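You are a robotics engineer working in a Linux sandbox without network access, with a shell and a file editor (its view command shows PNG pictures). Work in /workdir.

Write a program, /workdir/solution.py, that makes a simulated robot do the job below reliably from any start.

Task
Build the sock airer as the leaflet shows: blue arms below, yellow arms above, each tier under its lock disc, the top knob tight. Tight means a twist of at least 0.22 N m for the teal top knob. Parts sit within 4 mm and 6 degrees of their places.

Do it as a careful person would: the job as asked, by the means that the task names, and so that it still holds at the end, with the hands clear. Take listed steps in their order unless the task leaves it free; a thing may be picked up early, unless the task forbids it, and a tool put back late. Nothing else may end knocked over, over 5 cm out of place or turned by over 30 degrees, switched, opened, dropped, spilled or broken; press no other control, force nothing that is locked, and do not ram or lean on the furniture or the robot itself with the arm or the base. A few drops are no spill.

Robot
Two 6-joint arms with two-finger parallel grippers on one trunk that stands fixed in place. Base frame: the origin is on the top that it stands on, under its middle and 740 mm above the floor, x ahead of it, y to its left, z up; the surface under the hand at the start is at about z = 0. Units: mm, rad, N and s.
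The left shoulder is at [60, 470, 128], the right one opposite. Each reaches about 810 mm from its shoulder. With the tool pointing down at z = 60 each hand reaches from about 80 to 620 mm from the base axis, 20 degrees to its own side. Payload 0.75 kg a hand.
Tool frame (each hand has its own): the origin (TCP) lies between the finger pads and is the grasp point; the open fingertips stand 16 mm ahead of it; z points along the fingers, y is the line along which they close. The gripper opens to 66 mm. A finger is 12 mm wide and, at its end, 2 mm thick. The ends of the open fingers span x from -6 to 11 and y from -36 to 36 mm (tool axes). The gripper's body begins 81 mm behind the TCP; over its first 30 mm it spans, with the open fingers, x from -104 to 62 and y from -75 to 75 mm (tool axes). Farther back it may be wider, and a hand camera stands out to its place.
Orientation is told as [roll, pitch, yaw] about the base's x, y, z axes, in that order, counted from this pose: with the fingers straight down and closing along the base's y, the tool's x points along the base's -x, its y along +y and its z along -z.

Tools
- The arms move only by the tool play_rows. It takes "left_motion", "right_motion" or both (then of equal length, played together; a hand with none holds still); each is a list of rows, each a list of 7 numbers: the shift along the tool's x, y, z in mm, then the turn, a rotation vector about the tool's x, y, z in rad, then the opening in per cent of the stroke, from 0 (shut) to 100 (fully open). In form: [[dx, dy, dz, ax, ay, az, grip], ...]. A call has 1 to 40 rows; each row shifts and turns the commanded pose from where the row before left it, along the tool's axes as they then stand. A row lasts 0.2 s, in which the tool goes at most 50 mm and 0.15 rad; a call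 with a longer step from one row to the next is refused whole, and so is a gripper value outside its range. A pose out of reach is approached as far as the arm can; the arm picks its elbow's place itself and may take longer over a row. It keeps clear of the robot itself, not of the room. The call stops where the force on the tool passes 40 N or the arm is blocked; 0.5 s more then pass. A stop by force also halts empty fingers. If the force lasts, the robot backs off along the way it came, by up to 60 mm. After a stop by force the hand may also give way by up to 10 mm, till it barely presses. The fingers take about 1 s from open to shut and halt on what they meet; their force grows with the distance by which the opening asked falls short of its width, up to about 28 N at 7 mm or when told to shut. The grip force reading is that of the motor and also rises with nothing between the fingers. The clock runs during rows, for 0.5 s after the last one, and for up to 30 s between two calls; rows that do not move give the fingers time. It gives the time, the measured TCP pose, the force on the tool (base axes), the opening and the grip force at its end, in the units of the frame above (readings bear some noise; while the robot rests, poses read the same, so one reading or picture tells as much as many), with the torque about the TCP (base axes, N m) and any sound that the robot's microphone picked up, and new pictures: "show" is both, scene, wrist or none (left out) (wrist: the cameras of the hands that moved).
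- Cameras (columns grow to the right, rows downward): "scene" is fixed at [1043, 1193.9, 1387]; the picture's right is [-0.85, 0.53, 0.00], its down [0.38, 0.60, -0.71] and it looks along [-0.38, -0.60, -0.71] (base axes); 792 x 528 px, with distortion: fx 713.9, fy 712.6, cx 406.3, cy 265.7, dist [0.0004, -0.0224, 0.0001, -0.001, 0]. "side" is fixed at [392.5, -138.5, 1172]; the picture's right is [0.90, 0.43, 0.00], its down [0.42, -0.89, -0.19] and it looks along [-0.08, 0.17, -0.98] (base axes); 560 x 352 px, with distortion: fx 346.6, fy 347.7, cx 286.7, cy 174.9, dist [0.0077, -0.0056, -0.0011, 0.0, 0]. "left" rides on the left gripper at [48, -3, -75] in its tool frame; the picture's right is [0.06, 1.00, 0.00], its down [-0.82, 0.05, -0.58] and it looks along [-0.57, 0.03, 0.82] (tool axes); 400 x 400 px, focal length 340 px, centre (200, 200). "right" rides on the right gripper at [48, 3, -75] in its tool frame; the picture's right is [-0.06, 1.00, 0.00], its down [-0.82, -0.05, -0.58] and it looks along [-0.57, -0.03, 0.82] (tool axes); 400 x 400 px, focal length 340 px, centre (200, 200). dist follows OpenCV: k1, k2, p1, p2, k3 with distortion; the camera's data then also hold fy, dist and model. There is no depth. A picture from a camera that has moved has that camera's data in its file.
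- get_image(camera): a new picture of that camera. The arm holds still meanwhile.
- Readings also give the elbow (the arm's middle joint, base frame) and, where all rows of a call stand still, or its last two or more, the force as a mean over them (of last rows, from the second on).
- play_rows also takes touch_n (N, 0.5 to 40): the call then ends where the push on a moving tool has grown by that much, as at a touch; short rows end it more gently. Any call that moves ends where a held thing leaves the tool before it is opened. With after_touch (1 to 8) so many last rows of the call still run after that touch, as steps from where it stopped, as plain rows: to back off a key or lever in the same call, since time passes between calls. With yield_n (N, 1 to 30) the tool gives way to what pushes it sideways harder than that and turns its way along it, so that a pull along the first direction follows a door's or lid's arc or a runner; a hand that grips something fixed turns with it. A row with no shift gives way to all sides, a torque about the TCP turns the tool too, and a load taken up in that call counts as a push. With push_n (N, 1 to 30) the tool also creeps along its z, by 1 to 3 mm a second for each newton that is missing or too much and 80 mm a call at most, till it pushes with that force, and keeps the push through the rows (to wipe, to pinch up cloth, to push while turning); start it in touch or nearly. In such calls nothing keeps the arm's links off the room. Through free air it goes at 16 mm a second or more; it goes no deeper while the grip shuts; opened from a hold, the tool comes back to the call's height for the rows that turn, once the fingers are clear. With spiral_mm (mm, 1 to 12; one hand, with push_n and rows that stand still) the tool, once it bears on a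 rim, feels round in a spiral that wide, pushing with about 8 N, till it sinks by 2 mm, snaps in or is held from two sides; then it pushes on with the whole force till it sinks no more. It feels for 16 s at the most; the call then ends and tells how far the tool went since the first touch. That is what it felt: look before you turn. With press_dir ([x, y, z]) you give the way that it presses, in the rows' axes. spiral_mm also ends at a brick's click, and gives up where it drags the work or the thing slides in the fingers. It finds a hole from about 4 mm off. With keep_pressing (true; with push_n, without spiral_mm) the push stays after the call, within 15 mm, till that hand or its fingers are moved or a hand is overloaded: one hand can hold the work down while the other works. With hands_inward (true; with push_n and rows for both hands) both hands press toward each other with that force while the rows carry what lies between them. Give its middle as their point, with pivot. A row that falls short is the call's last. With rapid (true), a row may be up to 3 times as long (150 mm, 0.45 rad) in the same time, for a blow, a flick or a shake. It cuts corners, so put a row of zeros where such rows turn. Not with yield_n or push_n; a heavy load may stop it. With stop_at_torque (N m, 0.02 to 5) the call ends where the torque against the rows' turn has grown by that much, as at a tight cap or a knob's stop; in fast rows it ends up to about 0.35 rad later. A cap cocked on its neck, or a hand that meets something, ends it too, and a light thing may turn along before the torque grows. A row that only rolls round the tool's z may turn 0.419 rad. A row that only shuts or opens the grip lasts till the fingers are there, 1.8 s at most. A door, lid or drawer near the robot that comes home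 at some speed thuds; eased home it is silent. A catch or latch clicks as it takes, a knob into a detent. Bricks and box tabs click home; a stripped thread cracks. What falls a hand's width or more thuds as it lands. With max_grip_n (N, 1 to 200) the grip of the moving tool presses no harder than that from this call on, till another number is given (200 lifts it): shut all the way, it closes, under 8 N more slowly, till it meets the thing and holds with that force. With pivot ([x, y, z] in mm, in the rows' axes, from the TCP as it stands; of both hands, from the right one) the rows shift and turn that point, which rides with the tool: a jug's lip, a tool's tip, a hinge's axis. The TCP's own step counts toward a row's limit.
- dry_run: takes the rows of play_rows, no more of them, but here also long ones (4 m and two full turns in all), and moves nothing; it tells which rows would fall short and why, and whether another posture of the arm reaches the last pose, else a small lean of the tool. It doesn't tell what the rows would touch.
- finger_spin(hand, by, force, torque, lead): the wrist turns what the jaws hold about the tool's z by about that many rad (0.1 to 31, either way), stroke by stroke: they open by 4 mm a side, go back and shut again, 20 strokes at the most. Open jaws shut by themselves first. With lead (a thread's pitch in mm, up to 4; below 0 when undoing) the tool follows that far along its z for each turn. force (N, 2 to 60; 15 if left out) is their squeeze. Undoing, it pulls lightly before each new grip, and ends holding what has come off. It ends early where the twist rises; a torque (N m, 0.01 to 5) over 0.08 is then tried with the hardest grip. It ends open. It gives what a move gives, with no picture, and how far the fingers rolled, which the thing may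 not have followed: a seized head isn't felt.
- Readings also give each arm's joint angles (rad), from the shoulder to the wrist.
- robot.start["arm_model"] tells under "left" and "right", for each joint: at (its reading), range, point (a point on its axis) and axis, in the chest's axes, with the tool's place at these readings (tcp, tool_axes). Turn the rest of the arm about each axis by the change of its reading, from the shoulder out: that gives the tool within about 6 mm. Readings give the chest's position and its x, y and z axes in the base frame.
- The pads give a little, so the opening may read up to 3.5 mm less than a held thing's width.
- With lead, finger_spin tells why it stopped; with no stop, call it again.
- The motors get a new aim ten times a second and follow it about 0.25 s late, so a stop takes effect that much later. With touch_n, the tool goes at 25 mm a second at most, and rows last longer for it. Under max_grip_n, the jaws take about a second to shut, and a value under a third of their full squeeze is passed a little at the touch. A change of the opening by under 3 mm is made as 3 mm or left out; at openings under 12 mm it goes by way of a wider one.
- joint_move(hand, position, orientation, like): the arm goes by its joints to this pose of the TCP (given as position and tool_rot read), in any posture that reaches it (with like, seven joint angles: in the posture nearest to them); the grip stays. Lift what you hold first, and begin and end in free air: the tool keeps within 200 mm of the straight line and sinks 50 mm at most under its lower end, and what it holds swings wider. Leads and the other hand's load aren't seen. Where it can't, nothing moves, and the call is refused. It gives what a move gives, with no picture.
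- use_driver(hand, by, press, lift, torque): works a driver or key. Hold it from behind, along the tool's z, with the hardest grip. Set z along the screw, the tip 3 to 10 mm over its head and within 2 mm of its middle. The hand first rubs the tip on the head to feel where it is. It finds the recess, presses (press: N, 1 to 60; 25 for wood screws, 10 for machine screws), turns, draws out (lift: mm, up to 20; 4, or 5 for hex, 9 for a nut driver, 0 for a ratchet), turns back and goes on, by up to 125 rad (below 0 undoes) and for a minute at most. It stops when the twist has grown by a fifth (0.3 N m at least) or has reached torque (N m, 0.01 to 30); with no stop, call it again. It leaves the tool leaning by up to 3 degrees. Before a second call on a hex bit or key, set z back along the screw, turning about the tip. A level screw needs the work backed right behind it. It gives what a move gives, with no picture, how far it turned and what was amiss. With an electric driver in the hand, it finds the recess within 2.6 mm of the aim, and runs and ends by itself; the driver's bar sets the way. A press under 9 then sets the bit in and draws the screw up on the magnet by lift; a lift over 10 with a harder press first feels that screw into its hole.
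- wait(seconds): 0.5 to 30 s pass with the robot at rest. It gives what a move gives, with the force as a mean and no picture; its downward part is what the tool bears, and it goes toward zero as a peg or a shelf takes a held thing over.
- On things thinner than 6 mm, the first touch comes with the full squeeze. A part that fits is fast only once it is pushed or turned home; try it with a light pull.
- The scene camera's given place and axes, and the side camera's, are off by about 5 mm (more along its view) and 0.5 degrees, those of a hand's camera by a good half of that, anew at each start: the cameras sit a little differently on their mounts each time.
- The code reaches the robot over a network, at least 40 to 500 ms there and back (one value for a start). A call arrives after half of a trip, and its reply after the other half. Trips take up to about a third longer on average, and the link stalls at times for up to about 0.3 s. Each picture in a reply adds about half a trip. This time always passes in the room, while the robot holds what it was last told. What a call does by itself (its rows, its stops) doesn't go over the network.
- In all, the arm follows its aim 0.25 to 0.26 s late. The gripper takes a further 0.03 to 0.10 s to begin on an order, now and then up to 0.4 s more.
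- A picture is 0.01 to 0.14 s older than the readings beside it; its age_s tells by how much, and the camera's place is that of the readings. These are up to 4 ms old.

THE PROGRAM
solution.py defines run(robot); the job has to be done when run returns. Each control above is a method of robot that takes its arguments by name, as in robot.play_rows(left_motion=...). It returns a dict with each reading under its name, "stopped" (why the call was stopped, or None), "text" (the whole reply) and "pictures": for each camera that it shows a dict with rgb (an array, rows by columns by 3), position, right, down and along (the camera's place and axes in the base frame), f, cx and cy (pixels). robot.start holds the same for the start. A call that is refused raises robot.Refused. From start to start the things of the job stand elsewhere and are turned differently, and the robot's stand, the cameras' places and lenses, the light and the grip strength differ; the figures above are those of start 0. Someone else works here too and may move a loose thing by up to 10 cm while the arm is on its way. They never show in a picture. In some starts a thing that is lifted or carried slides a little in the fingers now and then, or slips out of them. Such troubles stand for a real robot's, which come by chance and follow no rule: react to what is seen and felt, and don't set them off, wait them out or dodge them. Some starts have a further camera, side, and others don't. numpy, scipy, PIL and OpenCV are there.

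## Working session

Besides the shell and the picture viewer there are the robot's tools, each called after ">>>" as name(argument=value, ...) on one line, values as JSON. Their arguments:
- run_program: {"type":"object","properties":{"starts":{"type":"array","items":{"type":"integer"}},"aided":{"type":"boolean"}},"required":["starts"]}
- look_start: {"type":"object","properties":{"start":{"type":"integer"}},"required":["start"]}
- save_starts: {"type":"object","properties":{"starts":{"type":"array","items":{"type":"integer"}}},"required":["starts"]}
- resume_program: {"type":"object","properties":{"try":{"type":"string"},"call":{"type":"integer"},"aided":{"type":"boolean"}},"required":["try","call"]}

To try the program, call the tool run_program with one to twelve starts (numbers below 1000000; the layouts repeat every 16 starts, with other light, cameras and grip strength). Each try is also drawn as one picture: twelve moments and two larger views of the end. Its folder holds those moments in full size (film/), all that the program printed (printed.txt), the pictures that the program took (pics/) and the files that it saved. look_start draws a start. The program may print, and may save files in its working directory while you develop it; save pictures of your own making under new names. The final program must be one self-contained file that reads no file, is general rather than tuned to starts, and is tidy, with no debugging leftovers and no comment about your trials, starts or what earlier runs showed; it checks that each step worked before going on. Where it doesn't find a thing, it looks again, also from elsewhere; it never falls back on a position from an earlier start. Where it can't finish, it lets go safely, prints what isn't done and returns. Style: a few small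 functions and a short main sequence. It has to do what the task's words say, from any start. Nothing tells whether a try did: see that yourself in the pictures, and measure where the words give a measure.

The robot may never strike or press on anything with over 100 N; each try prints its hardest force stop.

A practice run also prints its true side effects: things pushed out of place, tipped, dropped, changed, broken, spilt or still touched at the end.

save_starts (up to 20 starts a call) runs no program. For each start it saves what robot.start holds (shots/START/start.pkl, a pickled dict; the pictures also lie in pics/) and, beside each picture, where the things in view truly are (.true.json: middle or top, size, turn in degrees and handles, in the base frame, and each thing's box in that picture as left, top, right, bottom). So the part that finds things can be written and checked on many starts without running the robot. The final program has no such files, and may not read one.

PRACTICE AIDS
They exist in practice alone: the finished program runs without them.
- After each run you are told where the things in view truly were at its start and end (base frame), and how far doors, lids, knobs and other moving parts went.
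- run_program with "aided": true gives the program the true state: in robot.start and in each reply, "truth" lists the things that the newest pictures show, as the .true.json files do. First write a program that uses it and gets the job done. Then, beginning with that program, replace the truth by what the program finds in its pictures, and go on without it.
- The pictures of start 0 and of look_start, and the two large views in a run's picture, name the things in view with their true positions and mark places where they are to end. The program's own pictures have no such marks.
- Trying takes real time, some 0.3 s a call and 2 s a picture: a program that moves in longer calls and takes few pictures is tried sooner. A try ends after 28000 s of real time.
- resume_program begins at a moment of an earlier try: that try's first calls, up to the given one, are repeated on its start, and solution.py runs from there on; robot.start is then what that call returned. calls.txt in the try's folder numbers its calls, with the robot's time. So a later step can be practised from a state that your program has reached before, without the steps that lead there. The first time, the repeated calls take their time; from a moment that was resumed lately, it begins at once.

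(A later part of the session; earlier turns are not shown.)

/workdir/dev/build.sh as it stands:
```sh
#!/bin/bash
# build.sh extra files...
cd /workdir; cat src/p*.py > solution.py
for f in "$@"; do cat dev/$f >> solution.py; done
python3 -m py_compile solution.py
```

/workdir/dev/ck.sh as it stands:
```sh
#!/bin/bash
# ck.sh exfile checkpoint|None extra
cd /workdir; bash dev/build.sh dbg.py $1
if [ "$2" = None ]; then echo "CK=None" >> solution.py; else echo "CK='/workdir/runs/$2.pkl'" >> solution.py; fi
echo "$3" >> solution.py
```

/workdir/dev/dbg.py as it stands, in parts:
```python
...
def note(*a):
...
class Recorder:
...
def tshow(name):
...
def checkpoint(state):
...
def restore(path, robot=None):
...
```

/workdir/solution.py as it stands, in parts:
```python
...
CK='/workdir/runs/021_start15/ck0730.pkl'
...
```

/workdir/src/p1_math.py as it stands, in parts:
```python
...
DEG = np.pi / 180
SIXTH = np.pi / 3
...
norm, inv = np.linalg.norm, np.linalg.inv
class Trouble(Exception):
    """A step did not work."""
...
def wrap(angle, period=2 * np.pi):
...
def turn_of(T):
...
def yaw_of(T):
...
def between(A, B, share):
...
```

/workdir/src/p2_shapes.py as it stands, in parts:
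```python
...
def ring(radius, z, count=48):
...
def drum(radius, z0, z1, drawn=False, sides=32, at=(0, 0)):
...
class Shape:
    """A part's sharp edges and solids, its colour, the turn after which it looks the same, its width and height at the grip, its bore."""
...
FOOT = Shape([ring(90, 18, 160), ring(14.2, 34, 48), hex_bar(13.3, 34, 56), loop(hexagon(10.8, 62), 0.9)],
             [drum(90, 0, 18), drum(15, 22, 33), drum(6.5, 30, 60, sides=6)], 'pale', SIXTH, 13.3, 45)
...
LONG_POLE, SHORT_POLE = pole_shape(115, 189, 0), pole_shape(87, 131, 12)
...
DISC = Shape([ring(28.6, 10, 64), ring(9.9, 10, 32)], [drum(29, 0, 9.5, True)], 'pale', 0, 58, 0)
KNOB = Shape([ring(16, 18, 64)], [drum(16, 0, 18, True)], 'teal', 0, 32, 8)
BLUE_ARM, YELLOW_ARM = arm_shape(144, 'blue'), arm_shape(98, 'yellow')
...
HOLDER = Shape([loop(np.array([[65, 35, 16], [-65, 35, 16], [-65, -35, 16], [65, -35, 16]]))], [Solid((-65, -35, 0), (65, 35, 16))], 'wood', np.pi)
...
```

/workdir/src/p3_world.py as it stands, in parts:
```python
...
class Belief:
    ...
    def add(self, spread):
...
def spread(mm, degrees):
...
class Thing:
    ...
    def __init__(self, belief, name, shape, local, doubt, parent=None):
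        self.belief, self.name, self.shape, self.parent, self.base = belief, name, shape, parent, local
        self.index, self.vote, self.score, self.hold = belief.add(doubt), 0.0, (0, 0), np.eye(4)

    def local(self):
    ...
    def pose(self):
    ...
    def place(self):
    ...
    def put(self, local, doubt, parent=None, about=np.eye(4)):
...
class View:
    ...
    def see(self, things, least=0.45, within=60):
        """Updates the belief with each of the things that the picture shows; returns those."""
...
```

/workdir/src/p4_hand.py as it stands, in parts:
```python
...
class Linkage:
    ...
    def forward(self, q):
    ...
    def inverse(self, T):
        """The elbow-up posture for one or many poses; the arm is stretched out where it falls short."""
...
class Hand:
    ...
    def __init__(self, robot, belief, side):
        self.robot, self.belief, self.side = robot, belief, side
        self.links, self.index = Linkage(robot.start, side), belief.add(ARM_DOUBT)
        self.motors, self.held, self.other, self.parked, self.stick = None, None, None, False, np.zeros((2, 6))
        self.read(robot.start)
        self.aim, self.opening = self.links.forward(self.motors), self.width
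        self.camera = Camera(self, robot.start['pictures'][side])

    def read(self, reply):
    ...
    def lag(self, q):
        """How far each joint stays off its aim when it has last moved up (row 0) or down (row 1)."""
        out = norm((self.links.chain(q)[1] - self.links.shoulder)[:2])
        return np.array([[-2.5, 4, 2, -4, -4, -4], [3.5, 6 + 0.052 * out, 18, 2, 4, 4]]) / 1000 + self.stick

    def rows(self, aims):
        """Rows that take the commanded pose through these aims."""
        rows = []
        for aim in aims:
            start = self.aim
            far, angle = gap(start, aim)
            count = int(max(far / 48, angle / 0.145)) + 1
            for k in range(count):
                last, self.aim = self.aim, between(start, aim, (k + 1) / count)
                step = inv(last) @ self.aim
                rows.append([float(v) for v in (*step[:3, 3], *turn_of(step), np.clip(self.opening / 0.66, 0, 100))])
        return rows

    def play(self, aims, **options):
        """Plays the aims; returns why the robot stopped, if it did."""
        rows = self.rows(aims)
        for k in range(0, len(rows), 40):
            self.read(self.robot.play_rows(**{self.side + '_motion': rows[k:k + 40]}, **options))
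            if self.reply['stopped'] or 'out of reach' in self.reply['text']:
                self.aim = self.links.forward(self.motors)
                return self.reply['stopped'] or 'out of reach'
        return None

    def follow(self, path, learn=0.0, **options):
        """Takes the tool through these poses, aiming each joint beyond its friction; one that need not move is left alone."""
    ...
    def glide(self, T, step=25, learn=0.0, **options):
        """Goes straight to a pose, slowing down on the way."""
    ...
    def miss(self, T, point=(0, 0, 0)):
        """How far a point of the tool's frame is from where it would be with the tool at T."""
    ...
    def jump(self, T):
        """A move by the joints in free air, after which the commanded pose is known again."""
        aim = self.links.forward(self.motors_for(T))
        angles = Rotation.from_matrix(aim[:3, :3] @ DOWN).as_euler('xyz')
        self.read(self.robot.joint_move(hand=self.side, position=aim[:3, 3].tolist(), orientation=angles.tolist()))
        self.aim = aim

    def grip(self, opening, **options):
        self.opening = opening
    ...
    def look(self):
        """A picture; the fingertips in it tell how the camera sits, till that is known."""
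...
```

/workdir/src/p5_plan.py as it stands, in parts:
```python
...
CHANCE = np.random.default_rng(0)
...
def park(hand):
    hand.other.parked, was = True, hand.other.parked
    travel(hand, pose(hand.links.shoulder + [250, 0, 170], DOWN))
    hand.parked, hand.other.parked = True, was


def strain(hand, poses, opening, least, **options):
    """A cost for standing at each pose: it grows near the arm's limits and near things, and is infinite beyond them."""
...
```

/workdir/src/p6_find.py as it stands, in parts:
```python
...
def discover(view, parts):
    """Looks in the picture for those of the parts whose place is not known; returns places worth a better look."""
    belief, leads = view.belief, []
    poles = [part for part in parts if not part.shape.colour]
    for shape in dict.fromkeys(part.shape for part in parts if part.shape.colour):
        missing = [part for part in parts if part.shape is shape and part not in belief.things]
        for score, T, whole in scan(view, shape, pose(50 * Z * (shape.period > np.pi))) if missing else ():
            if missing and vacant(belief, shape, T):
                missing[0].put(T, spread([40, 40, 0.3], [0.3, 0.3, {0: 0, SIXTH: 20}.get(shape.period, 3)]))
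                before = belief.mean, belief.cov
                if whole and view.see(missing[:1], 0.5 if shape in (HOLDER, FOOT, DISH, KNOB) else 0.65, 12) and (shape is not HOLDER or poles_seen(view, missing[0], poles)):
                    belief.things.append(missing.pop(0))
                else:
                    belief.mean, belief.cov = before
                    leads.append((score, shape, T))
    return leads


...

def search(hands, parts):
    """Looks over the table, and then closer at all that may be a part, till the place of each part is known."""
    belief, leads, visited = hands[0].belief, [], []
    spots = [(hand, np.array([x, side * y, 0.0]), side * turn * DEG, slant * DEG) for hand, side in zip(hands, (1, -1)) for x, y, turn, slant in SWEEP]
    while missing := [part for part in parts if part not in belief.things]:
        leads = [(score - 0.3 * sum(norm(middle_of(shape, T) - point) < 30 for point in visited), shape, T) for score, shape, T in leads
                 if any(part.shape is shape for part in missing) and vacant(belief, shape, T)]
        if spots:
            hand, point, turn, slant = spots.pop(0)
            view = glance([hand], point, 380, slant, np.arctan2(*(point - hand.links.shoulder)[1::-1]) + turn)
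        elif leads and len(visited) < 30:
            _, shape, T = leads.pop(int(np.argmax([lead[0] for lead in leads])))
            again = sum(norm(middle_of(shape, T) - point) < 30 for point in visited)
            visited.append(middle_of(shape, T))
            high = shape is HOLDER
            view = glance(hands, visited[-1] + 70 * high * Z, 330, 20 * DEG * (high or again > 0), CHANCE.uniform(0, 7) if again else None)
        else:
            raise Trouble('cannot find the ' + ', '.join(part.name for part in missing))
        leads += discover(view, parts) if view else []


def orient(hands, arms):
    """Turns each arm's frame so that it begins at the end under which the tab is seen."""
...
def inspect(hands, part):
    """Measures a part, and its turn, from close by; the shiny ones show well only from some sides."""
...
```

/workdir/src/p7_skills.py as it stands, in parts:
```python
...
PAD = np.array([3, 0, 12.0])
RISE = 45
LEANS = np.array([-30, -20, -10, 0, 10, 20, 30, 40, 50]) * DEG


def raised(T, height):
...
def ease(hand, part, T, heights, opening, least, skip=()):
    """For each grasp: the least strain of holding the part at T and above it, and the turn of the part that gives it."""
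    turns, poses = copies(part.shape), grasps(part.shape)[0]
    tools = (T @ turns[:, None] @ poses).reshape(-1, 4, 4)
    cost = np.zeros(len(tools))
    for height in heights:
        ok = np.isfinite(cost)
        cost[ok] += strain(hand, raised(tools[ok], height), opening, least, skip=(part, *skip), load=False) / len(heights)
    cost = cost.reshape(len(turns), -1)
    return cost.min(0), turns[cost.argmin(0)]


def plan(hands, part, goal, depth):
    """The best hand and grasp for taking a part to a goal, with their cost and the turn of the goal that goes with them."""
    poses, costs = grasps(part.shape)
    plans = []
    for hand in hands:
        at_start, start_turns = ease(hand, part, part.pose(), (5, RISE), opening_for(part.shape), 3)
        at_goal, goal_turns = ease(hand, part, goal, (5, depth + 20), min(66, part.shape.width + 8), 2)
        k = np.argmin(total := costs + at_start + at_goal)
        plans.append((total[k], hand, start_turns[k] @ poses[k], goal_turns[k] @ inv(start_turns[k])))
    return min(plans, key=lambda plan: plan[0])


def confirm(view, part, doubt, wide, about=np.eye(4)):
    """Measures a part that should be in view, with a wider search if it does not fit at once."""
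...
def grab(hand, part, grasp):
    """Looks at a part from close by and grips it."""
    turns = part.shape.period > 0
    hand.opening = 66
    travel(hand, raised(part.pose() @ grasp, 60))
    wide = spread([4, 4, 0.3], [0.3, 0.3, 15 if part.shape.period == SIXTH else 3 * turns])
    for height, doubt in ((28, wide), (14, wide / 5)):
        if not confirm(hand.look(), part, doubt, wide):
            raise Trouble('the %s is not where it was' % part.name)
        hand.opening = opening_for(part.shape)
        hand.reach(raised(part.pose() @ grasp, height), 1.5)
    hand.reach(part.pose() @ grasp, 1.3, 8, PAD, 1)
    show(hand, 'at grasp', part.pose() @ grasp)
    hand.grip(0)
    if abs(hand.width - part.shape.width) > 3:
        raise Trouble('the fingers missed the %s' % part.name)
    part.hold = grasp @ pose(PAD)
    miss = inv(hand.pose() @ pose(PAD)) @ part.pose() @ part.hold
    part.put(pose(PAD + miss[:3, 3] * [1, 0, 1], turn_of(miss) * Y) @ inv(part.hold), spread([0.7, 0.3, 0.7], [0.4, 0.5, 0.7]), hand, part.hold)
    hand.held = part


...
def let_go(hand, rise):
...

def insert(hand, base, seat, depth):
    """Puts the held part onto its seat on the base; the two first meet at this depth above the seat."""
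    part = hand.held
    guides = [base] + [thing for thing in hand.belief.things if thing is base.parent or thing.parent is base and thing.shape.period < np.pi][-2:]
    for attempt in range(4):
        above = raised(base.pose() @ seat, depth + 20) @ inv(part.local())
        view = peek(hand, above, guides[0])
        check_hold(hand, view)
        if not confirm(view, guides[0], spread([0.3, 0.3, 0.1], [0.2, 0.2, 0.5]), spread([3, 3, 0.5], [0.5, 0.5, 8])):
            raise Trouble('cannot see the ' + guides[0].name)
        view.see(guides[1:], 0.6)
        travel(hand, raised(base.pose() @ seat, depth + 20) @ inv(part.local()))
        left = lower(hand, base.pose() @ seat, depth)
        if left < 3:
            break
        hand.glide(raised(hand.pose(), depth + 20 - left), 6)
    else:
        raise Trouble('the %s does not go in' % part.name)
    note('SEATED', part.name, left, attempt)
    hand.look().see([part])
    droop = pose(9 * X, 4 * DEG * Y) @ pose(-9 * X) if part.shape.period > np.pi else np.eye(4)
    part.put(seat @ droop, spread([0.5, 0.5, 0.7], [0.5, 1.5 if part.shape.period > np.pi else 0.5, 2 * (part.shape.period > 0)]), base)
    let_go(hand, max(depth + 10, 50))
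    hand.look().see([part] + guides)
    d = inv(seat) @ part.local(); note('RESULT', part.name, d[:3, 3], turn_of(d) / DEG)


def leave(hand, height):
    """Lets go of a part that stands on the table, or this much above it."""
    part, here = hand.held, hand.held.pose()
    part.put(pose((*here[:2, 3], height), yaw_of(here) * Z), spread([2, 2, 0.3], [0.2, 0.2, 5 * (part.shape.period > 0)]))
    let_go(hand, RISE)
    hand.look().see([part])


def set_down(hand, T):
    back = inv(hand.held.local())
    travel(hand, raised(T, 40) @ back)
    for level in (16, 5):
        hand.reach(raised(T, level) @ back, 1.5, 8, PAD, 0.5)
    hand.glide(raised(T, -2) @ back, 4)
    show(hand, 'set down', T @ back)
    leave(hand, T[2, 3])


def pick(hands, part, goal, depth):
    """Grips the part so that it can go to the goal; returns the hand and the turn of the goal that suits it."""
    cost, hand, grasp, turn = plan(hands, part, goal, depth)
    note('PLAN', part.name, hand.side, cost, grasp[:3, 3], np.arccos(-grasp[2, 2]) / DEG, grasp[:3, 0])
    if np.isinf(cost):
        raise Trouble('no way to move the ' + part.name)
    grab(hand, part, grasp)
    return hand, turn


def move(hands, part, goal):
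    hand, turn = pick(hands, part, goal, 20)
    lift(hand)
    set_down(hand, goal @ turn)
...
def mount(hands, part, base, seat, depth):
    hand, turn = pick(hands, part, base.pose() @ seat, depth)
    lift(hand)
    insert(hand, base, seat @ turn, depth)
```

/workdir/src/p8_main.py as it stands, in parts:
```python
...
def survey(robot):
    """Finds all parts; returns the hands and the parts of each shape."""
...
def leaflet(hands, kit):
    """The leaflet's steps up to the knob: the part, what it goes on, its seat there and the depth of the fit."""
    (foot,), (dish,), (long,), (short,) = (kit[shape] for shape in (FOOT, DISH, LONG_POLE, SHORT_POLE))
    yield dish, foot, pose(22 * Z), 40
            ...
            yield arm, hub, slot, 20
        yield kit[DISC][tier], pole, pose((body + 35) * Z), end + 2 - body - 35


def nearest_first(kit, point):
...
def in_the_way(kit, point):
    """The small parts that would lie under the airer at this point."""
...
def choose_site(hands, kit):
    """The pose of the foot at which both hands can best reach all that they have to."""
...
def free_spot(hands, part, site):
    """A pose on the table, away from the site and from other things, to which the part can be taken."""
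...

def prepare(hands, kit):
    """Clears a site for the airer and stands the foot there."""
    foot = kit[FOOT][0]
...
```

```bash
cd /workdir && cp -r src tmp/src_021 && python3 - <<'E'
import re
def sub(path, a, b):
    s=open(path).read(); assert s.count(a)==1,(path,a,s.count(a)); open(path,'w').write(s.replace(a,b))
p='src/p4_hand.py'
sub(p,'''        return np.array([[-2.5, 4, 2, -4, -4, -4], [3.5, 6 + 0.052 * out, 18, 2, 4, 4]]) / 1000 + self.stick''',
'''        return np.array([[-2.7, 0.023 * out - 4.9, 0, -3, -3, -3], [3, 0.08 * out - 4.2, 14, 3, 3, 3]]) / 1000 + self.stick''')
sub(p,'''        """Rows that take the commanded pose through these aims."""''','''        """Rows that take the commanded pose through these aims; the robot rounds them, so they are given rounded."""''')
sub(p,'''                last, self.aim = self.aim, between(start, aim, (k + 1) / count)
                step = inv(last) @ self.aim
                rows.append([float(v) for v in (*step[:3, 3], *turn_of(step), np.clip(self.opening / 0.66, 0, 100))])
''','''                step = inv(self.aim) @ between(start, aim, (k + 1) / count)
                shift, turn = step[:3, 3].round(1), turn_of(step).round(4)
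                self.aim = self.aim @ pose(shift, turn)
                rows.append([float(v) for v in (*shift, *turn, np.clip(self.opening / 0.66, 0, 100))])
''')
sub(p,'''        rows = self.rows(aims)
''','''        lead, rows = self.links.inverse(self.aim) - self.motors, self.rows(aims)
''')
sub(p,'''                self.aim = self.links.forward(self.motors)
                return''','''                self.aim, self.aim_known = self.links.forward(self.motors + lead), False
                return''')
sub(p,'''        self.aim = aim

''','''        self.aim, self.aim_known = aim, True

''')
sub(p,'''        self.aim, self.opening = self.links.forward(self.motors), self.width''','''        self.aim, self.aim_known, self.opening = self.links.forward(self.motors), False, self.width''')
p='src/p5_plan.py'
sub(p,'''    hand.parked, hand.other.parked = True, was
''','''    if not hand.aim_known:
        hand.jump(hand.pose())
    hand.parked, hand.other.parked = True, was
''')
p='src/p2_shapes.py'
sub(p,"KNOB = Shape([ring(16, 18, 64)], [drum(16, 0, 18, True)], 'teal', 0, 32, 8)","KNOB = Shape([ring(16, 18, 64)], [drum(16, 4, 18, True), drum(10, 0, 4)], 'teal', 0, 32, 10)")
p='src/p3_world.py'
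sub(p,"self.index, self.vote, self.score, self.hold = belief.add(doubt), 0.0, (0, 0), np.eye(4)","self.index, self.vote, self.score, self.hold, self.home, self.failures = belief.add(doubt), 0.0, (0, 0), np.eye(4), None, 0")
p='src/p7_skills.py'
sub(p,'''        k = np.argmin(total := costs + at_start + at_goal)''','''        k = np.argmin(total := costs + at_start + at_goal + CHANCE.uniform(0, 0.6 * part.failures, len(costs)))''')
sub(p,'''    part.hold = grasp @ pose(PAD)
''','''    part.hold, part.home = grasp @ pose(PAD), (part.local(), part.parent)
''')
s=open(p).read()
a=s.index("    note('SEATED'"); b=s.index("def leave(")
s=s[:a]+'''    note('SEATED', part.name, left, attempt)


def release(hand, base, seat, depth):
    """Lets go of a part on its seat, and looks whether it has stayed there."""
    part, arm = hand.held, hand.held.shape.period > np.pi
    hand.look().see([part])
    droop = pose(9 * X, 4 * DEG * Y) @ pose(-9 * X) if arm else np.eye(4)
    part.put(seat @ droop, spread([0.5, 0.5, 0.7], [0.5, 1.5 if arm else 0.5, 2 * (part.shape.period > 0)]), base)
    let_go(hand, max(depth + 10, 50))
    hand.look().see([part] + guides_of(base))
    d = inv(seat) @ part.local(); note('RESULT', part.name, d[:3, 3], turn_of(d) / DEG)


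def swing(hand, goal):
    """The angles between which the hand can turn the held part about its axis at the goal."""
    ends, skip = [], [thing for thing in hand.belief.things if thing.shape in (DISC, SHORT_POLE)]
    for angles in np.outer([1, -1], np.arange(25)) * 5 * DEG:
        poses = np.array([goal @ pose(turn=angle * Z) @ inv(hand.held.local()) for angle in angles])
        ends.append(angles[np.cumprod(strain(hand, poses, 44, 2, skip=skip, load=False)[1:] < 1.2).sum()])
    return ends


def screw(hand, goal):
    """Turns the knob down its thread, stroke by stroke, until it bears the twist."""
    back, (first, last), turned, idle = inv(hand.held.local()), swing(hand, goal), 0, []

    def turn(start, end, height, **options):
        angles = np.linspace(start, end, 2 + int(abs(end - start) / (5 * DEG)))[1:]
        return hand.follow([raised(goal, height) @ pose(turn=angle * Z) @ back for angle in angles], **options)

    note('swing', first / DEG, last / DEG)
    last += 12 * DEG
    turn(0, first, 3)
    while turned < 20 * np.pi and first - last > 20 * DEG:
        height = max(0, 6 - 0.2 * turned)
        stopped = turn(first, last, height - 1, learn=0.2, stop_at_torque=0.25)
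        angle = yaw_of(inv(goal) @ hand.held.pose())
        turned += max(first - angle, 0.2)
        note('stroke', turned / DEG, stopped, hand.miss(raised(goal, height) @ back, PAD), hand.force, hand.torque, hand.width)
        idle.append(hand.torque[2])
        for step in range(1, 13) if stopped or idle[-1] > np.median(idle) + 0.12 else ():
            turn(angle, angle - step * DEG, height)
            note('   wring', step, yaw_of(inv(goal) @ hand.held.pose()) / DEG, hand.torque)
            if hand.torque[2] > np.median(idle) + TWIST:
                if turned < 5 * np.pi:
                    raise Trouble('the knob jams on its thread')
                angle = yaw_of(inv(goal) @ hand.held.pose())
                turn(angle, angle + 18 * DEG, height)
                note('   eased', yaw_of(inv(goal) @ hand.held.pose()) / DEG, hand.torque); hand.look(); tshow('airer'); tshow('hub')
                turn(angle + 18 * DEG, angle + 12 * DEG, height)
                note('   eased', yaw_of(inv(goal) @ hand.held.pose()) / DEG, hand.torque); hand.look(); tshow('airer'); tshow('hub')
                return
        hand.grip(44)
        turn(angle, first, height, learn=0.4)
        hand.grip(0)
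        if abs(hand.width - KNOB.width) > 3.5:
            raise Trouble('lost hold of the knob')
    raise Trouble('the knob does not get tight')


'''+s[b:]
s=s.replace('''def insert(hand, base, seat, depth):
    """Puts the held part onto its seat on the base; the two first meet at this depth above the seat."""
    part = hand.held
    guides = [base] + [thing for thing in hand.belief.things if thing is base.parent or thing.parent is base and thing.shape.period < np.pi][-2:]
''','''def guides_of(base):
    """The base and its nearest neighbours, which help to tell where it is."""
    return [base] + [thing for thing in base.belief.things if thing is base.parent or thing.parent is base and thing.shape.period < np.pi][-2:]


def insert(hand, base, seat, depth):
    """Puts the held part onto its seat on the base; the two first meet at this depth above the seat."""
    part, guides = hand.held, guides_of(base)
''')
s=s.replace('''    insert(hand, base, seat @ turn, depth)
''','''    if part.shape is KNOB:
        insert(hand, base, raised(seat @ turn, 5), depth - 5)
        screw(hand, base.pose() @ seat @ turn)
    else:
        insert(hand, base, seat @ turn, depth)
    release(hand, base, seat @ turn, depth)
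''')
s=s.replace("RISE = 45\n","RISE = 45\nTWIST = 0.36\n")
s=s.replace('''    cost, hand, grasp, turn = plan(hands, part, goal, depth)
    note(''','''    for hand in hands:
        if not hand.aim_known:
            park(hand)
    cost, hand, grasp, turn = plan(hands, part, goal, depth)
    note(''')
open(p,'w').write(s)
p='src/p8_main.py'
sub(p,'''"""The leaflet's steps up to the knob: the part''','''"""The leaflet's steps: the part''')
sub(p,'''end + 2 - body - 35
''','''end + 2 - body - 35
    yield kit[KNOB][0], short, pose(132 * Z), 14
''')
E
cat > dev/ex15.py <<'E'

def run(robot):
    robot=Recorder(robot)
    hands,kit,done=restore(CK,robot)
    for h in hands: h.aim_known=False
    for p in sum(kit.values(),[]): p.failures=0
    for s in itertools.islice(leaflet(hands,kit),done,99): mount(hands,*s)
    for h in hands: park(h)
E
bash dev/ck.sh ex15.py 019_start15/ck0699 N=36
```

```text
(no output)
```

>>> resume_program(try="019_start15", call=699, aided=true)

```text
start 15: the program ran to its end; ended at 1821 s after 288 calls; force stops 0; side effects: none; picture: runs/023_start15/film.png
truly, at the start (base frame, mm): airer foot middle [184.0, 75.0, 31.0], turned 93.0 degrees; teal drip dish middle [62.0, -250.0, 15.0], turned 86.0 degrees; long airer pole middle [-2.0, 226.0, 111.0], turned 97.0 degrees; white hub middle [309.0, -110.0, 12.0], turned -90.0 degrees; long blue arm middle [453.0, -289.0, 33.0], turned 90.0 degrees; long blue arm middle [409.0, -290.0, 33.0], turned 90.0 degrees; long blue arm middle [365.0, -290.0, 33.0], turned 90.0 degrees; long blue arm middle [321.0, -290.0, 33.0], turned 90.0 degrees; long blue arm middle [277.0, -290.0, 33.0], turned 90.0 degrees; long blue arm middle [233.0, -291.0, 33.0], turned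 90.0 degrees; grey lock disc middle [409.0, 196.0, 5.0], turned -140.0 degrees; short airer pole middle [-10.0, 295.0, 88.0], turned 97.0 degrees; white hub middle [356.0, 82.0, 12.0], turned -85.0 degrees; short yellow arm middle [453.0, 358.0, 33.0], turned 87.0 degrees; short yellow arm middle [409.0, 360.0, 33.0], turned 87.0 degrees; short yellow arm middle [365.0, 362.0, 33.0], turned 87.0 degrees
truly, at the end (base frame, mm): airer foot middle [174.0, 18.0, 31.0], turned 151.0 degrees; teal drip dish middle [174.0, 18.0, 37.0], turned -49.0 degrees; long airer pole middle [174.0, 18.0, 129.0], turned 30.0 degrees; white hub middle [174.0, 18.0, 161.0], turned -32.0 degrees; long blue arm middle [170.0, -67.0, 156.0], turned -92.0 degrees; long blue arm middle [99.0, -21.0, 156.0], turned -152.0 degrees; long blue arm middle [246.0, -28.0, 156.0], turned -32.0 degrees; long blue arm middle [103.0, 64.0, 156.0], turned 148.0 degrees; long blue arm middle [249.0, 57.0, 156.0], turned 28.0 degrees; long blue arm middle [178.0, 102.0, 156.0], turned 88.0 degrees; grey lock disc middle [173.0, 17.0, 321.0], turned -83.0 degrees; short airer pole middle [174.0, 18.0, 267.0], turned -151.0 degrees; white hub middle [174.0, 18.0, 292.0], turned 149.0 degrees; short yellow arm middle [175.0, 80.0, 290.0], turned 89.0 degrees; short yellow arm middle [121.0, 49.0, 289.0], turned 149.0 degrees; short yellow arm middle [228.0, 48.0, 290.0], turned 29.0 degrees
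```

```bash
cd /workdir && cut -c1-200 runs/023_start15/notes.txt | grep -v "truth \[\]" | awk 'NR<34 || /wring|eased|truth|stopped|RESULT/ || NR%6==0' | cut -c1-230 | head -90
```

```text
[704] PLAN knob left 0.48822204470355235 [ 6.08 -6.08 18.89] 29.99999999999999 [-0.61  0.61  0.5 ]
[706] see left knob(0.63,65,0.7mm,0.0d)
[708] see left knob(0.69,64,0.9mm,0.0d)
[710] at grasp left t 1340.9 [133.35 319.24  19.1 ] err [ 0.61 -0.05  0.18] [-0.09 -0.11  0.23] F [ 1.2 -1.6  0.7] T [0.11 0.03 0.  ] w 50.1
[712] lifted left t 1344.3 [133.45 318.54  63.81]  F [ 0.1  1.1 -3.1] T [-0.1  -0.05  0.  ] w 32.7
[713] see left knob(0.70,44,0.3mm,0.1d)
[713] HOLD knob [-0.07 -0.23 -0.21] [-0.02  0.02 -0.04]
[713] peek [-30.  10.   0.] 1.0
[716] see left knob(0.67,44,0.1mm,0.0d)
[716] HOLD knob [ 0.03  0.02 -0.08] [-0.   -0.01 -0.  ]
[716] see left short pole(0.74,27,0.1mm,0.0d)
[716] see left lock disc(1.00,60,0.2mm,0.2d)
[718]    level 23 [-0.83  0.78 -1.19]
[719]    level 17 [-1.01  0.05  0.1 ]
[724]    level 12 [ 0.33  0.5  -0.18]
[725]    level 3.8 [-0.26 -0.76  0.57] [ 0.7 -4.8  4.6]
[726]    level -3.0 [-0.38  0.19  3.68] [ 0.  -5.2  6.2]
[726] SEATED knob 0.6848495179828546 0
[726] swing 29.999999999999996 -25.0
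[728] stroke 42.78684876160345 None [ 0.09 -0.21 -0.61] [ 0.4 -5.4  3.2] [0.06 0.02 0.07] 30.6
[732] stroke 85.59348668280518 None [-0.56  0.45 -0.49] [ 0.9 -4.7  4.6] [0.08 0.02 0.04] 30.9
[736] stroke 128.40562795526316 None [-0.37  1.05 -0.34] [ 0.  -5.1  4.2] [0.16 0.   0.07] 30.9
[740] stroke 171.3157320542337 None [-0.68  0.08 -0.14] [ 0.7 -4.2  3.8] [0.14 0.02 0.09] 30.9
[744] stroke 214.1179334472582 None [-0.45  0.55 -0.44] [ 0.5 -4.2  3.3] [0.12 0.05 0.09] 31.2
[748] stroke 256.912003252165 None [-0.09  0.17 -0.63] [ 0.7 -4.1  4.8] [0.11 0.   0.08] 31.2
[752] stroke 299.6604213316711 None [ 0.07  0.59 -0.68] [ 0.2 -4.6  4.8] [ 0.16 -0.03  0.08] 31.5
[756] stroke 342.3704216385642 None [-0.51  0.7  -0.74] [ 0.1 -3.5  3.4] [ 0.   -0.04  0.02] 31.8
[760] stroke 385.2274191277111 None [-0.45  0.44  0.26] [ 1.  -4.9  3.8] [ 0.16 -0.02  0.08] 32.1
[764] stroke 427.91894591500323 None [ 0.05  0.17 -0.21] [-0.2 -5.3  5. ] [0.1  0.05 0.04] 32.1
[768] stroke 470.5712711747482 None [-0.04  1.03  0.68] [ 0.2 -5.2  5.6] [0.01 0.01 0.09] 32.4
[772] stroke 513.4349900389078 None [-0.39  0.65  0.42] [ 0.7 -4.8  3.7] [0.12 0.03 0.05] 32.7
[776] stroke 556.1815589353969 None [-0.77 -0.43 -0.06] [ 0.6 -5.7  3.4] [0.18 0.04 0.1 ] 32.7
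[780] stroke 599.1016403172125 None [-0.42  1.02  0.44] [ 0.2 -3.7  5.4] [0.2  0.01 0.09] 33.0
[792] stroke 727.346335707163 None [-0.14  0.25  0.15] [-0.3 -3.8  4.5] [0.08 0.03 0.06] 32.7
[816] stroke 984.1367678265632 None [-0.49  0.5  -0.37] [ 0.1 -4.6  4.2] [0.12 0.1  0.07] 31.2
[840] stroke 1240.9602620223968 None [-0.17 -0.01 -0.15] [-0.5 -4.4  3.4] [0.17 0.07 0.05] 32.7
[864] stroke 1497.5866393124682 None [-0.47  0.79 -0.06] [ 0.3 -4.2  3. ] [ 0.2  -0.03  0.03] 32.7
[888] stroke 1754.063510298484 None [-0.49  0.45 -0.2 ] [ 0.2 -4.3  4.6] [0.13 0.02 0.08] 30.9
[912] stroke 2011.028101624162 None [-0.18  0.98  0.29] [ 0.8 -4.8  4.5] [0.13 0.03 0.06] 32.4
[933]    wring 1 -12.205792329750139 [-0.12 -0.01  0.15]
[934]    wring 2 -12.732337068648208 [-0.05 -0.06  0.3 ]
[935]    wring 3 -13.780056475914668 [0.23 0.02 0.29]
[936]    wring 4 -15.04885488858464 [ 0.13 -0.14  0.28]
[937]    wring 5 -15.803915114776272 [ 0.2  -0.06  0.32]
[938]    wring 6 -16.46835608206774 [-0.04 -0.03  0.26]
[939]    wring 7 -17.843412269743755 [0.24 0.03 0.26]
[940]    wring 8 -19.02923258802432 [ 0.07 -0.04  0.24]
[941]    wring 9 -19.84986578951183 [ 0.13 -0.01  0.29]
[942]    wring 10 -20.64591336642117 [0.23 0.   0.32]
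[943]    wring 11 -21.802093883975303 [0.15 0.01 0.27]
[944]    wring 12 -22.486177632586287 [0.21 0.02 0.29]
[948]    >> ['stopped in row 3 (left hand): the torque grew by the amount asked; the commanded pose is now the measured one']
[948] stroke 2235.52504187786 stopped in row 3 (left hand): the torque grew by the amount asked; the commanded pose is now the measured one [ 0.16  1.72 -0.65] [-1.1  3.9  0.3] [-0.25 -0.05 -0.04] 30.
[949]    wring 1 19.877198377949455 [-0.23  0.01  0.08]
[950]    wring 2 19.161108529268674 [0.01 0.18 0.24]
[951]    wring 3 18.24266672599158 [ 0.1  -0.02  0.32]
[952]    wring 4 17.19568685940071 [ 0.12 -0.08  0.26]
[953]    wring 5 16.23195807172135 [0.16 0.04 0.32]
[954]    wring 6 15.403797742246091 [ 0.09 -0.07  0.32]
[955]    wring 7 14.561012541228411 [0.08 0.1  0.33]
[956]    wring 8 13.61245449022774 [0.18 0.   0.36]
[957]    wring 9 12.447239389106203 [ 0.19 -0.1   0.32]
[958]    wring 10 11.37786990366372 [ 0.16 -0.07  0.34]
[959]    wring 11 10.300391227176346 [0.22 0.01 0.38]
[960]    wring 12 9.5043133420116 [0.2  0.03 0.37]
[964]    >> ['stopped in row 5 (left hand): the torque grew by the amount asked; the commanded pose is now the measured one']
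[964] stroke 2253.814084126893 stopped in row 5 (left hand): the torque grew by the amount asked; the commanded pose is now the measured one [ 0.09  2.01 -0.06] [-0.1  3.1 -1.1] [-0.19 -0.1   0.02] 30
[965]    wring 1 11.476638259167778 [0.15 0.14 0.13]
[966]    wring 2 11.295732051077911 [-0.21 -0.12  0.14]
[967]    wring 3 10.48164425844364 [ 0.02 -0.1   0.25]
[968]    wring 4 9.609108749700493 [ 0.   -0.03  0.28]
[969]    wring 5 9.102966182190936 [-0.05 -0.05  0.33]
[970]    wring 6 8.158904634151252 [0.19 0.04 0.4 ]
[971]    wring 7 7.1062845845213705 [ 0.04 -0.01  0.37]
[972]    wring 8 6.096260371337442 [ 0.03 -0.01  0.39]
[973]    wring 9 5.146044671588699 [0.2  0.07 0.42]
[974]    wring 10 4.057698126022958 [0.17 0.07 0.38]
[975]    wring 11 3.1907774874154105 [0.13 0.   0.39]
[976]    wring 12 2.2834468122225684 [ 0.26 -0.01  0.44]
[977]    eased 20.60308282660523 [-0.11  0.23 -0.13]
[978]    truth [('airer foo', [174.0, 18.0, 31.0], 151.0, 0), ('long aire', [174.0, 18.0, 129.0], 30.0, 0), ('short air', [173.0, 17.0, 267.0], -145.0, 1)]
[978]    truth [('white hub', [174.0, 18.0, 161.0], -32.0, 0), ('white hub', [173.0, 17.0, 293.0], 154.0, 1)]
[979]    eased 15.086179754556607 [0.07 0.07 0.05]
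[980]    truth [('airer foo', [174.0, 18.0, 31.0], 151.0, 0), ('long aire', [174.0, 18.0, 129.0], 30.0, 0), ('short air', [174.0, 17.0, 267.0], -151.0, 1)]
[980]    truth [('white hub', [174.0, 18.0, 161.0], -32.0, 0), ('white hub', [174.0, 17.0, 293.0], 149.0, 1)]
[984] RESULT knob [ 0.05 -0.07  0.13] [ 0.02  0.02 -0.  ]
```

```bash
cd /workdir && python3 - <<'E'
def sub(path, a, b):
    s=open(path).read(); assert s.count(a)==1,(path,a,s.count(a)); open(path,'w').write(s.replace(a,b))
p='src/p7_skills.py'
sub(p,'''    cost = cost.reshape(len(turns), -1)
''','''    cost = cost.reshape(len(turns), -1)
    if part.shape is KNOB and T[2, 3] > 100:
        cost = sum(np.roll(cost, k, 0) for k in range(-2, 3)) / 3
''')
sub(p,'''                note('   eased', yaw_of(inv(goal) @ hand.held.pose()) / DEG, hand.torque); hand.look(); tshow('airer'); tshow('hub')
                turn(angle + 18 * DEG, angle + 12 * DEG, height)
                note('   eased', yaw_of(inv(goal) @ hand.held.pose()) / DEG, hand.torque); hand.look(); tshow('airer'); tshow('hub')
''','''                note('   eased', yaw_of(inv(goal) @ hand.held.pose()) / DEG, hand.torque)
                turn(angle + 18 * DEG, angle + 13 * DEG, height)
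''')
sub(p,"[1:] < 1.2).sum()])","[1:] < 1.3).sum()])")
sub(p,'''    let_go(hand, RISE)
    hand.look().see([part])''','''    let_go(hand, RISE)
    if not confirm(hand.look(), part, spread(0, 0), spread([5, 5, 0.3], [0.3, 0.3, 15 * (part.shape.period > 0)])):
        raise Trouble('the %s is not where it was put' % part.name)''')
p='src/p6_find.py'
sub(p,"    poles = [part for part in parts if not part.shape.colour]\n","    poles = [part for part in parts if not part.shape.colour and part not in belief.things]\n")
sub(p,'''def search(hands, parts):
    """Looks over the table, and then closer at all that may be a part, till the place of each part is known."""
    belief, leads, visited = hands[0].belief, [], []
''','''def search(hands, parts, leads=()):
    """Looks over the table, and closer at all that may be a part, till the place of each part is known. Leads given come first."""
    belief, visited, early = hands[0].belief, [], 4 * len(leads)
''')
sub(p,'''        if spots:
            hand''','''        if spots and not (leads and len(visited) < early):
            hand''')
sub(p,"330, 20 * DEG * (high or again > 0)","330 if visited[1:] or not early else 400, 20 * DEG * (high or again > 0)")
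p='src/p8_main.py'
s=open(p).read()
a=s.index('def prepare(')
s=s[:a]+'''def put_back(hand):
    """Takes the held part back to where it came from."""
    local, parent = hand.held.home
    if parent:
        insert(hand, parent, local, 26)
        release(hand, parent, local, 26)
    else:
        set_down(hand, local)


def recover(hands, kit, part):
    """After a step has failed: frees the hands and finds the part again."""
    belief = part.belief
    for hand in hands:
        if hand.held and abs(hand.width - part.shape.width) < 3.5:
            hand.glide(raised(hand.pose(), 20))
            return put_back(hand)
        if not hand.parked:
            part.put(part.pose(), 0) if hand.held else None
            let_go(hand, 50)
    gone = [thing for thing in belief.things if thing is part or part.parent in kit[HOLDER] and part.parent in (thing, thing.parent)]
    sought = part.parent if len(gone) > 1 else part
    belief.things = [thing for thing in belief.things if thing not in gone]
    note('GONE', [thing.name for thing in gone], sought.place())
    search(hands, gone, [(0.5, sought.shape, sought.pose())])
    note('FOUND', sought.place())
    if part.shape.period > np.pi:
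        part.vote = 0
        orient(hands, [part])
    elif part.shape is FOOT:
        inspect(hands, part)


def persist(action, hands, kit, part, *how):
    """Does something with a part, and tries again if it fails."""
    while True:
        try:
            return action(hands, part, *how)
        except Trouble as trouble:
            note('TROUBLE', trouble); tshow(None)
            part.failures += 1
            if part.failures > 4:
                raise
            print('Trying again:', trouble)
            recover(hands, kit, part)


def prepare(hands, kit):
    """Clears a site for the airer and stands the foot there."""
    foot = kit[FOOT][0]
    inspect(hands, foot)
    site = choose_site(hands, kit)
    for part in in_the_way(kit, site[:3, 3]):
        persist(move, hands, kit, part, free_spot(hands, part, site))
    for _ in range(3):
        note('FOOT', foot.place(), yaw_of(foot.pose()) / DEG, site[:3, 3], yaw_of(site) / DEG); tshow('foot')
        if norm(foot.place() - site[:3, 3]) > 12 or abs(wrap(yaw_of(foot.pose()) - yaw_of(site), SIXTH)) > 6 * DEG:
            persist(slide, hands, kit, foot, site)
            inspect(hands, foot)
'''
open(p,'w').write(s)
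E
cat > dev/ex12.py <<'E'

def run(robot):
    robot=Recorder(robot); t0=time.process_time()
    try:
        if CK: hands,kit,done=restore(CK,robot)
        else: hands,kit=survey(robot); done=-1; checkpoint((hands,kit,done))
        if done<0 and LAST>=0:
            prepare(hands,kit); done=0; checkpoint((hands,kit,done)); tshow('foot')
        for s in itertools.islice(leaflet(hands,kit),max(done,0),max(LAST,0)):
            persist(mount,hands,kit,*s); done+=1; checkpoint((hands,kit,done))
        for h in hands: park(h)
        note('DONE')
    except Trouble as e: print(e); note('FAILED',e)
    note('cpu',time.process_time()-t0)
E
bash dev/ck.sh ex12.py None LAST=20; df -h /workdir | tail -1; du -sh runs/019_start15
```

```text
/dev/vda        252G  2.7G   79G   4% /
126M	runs/019_start15
```

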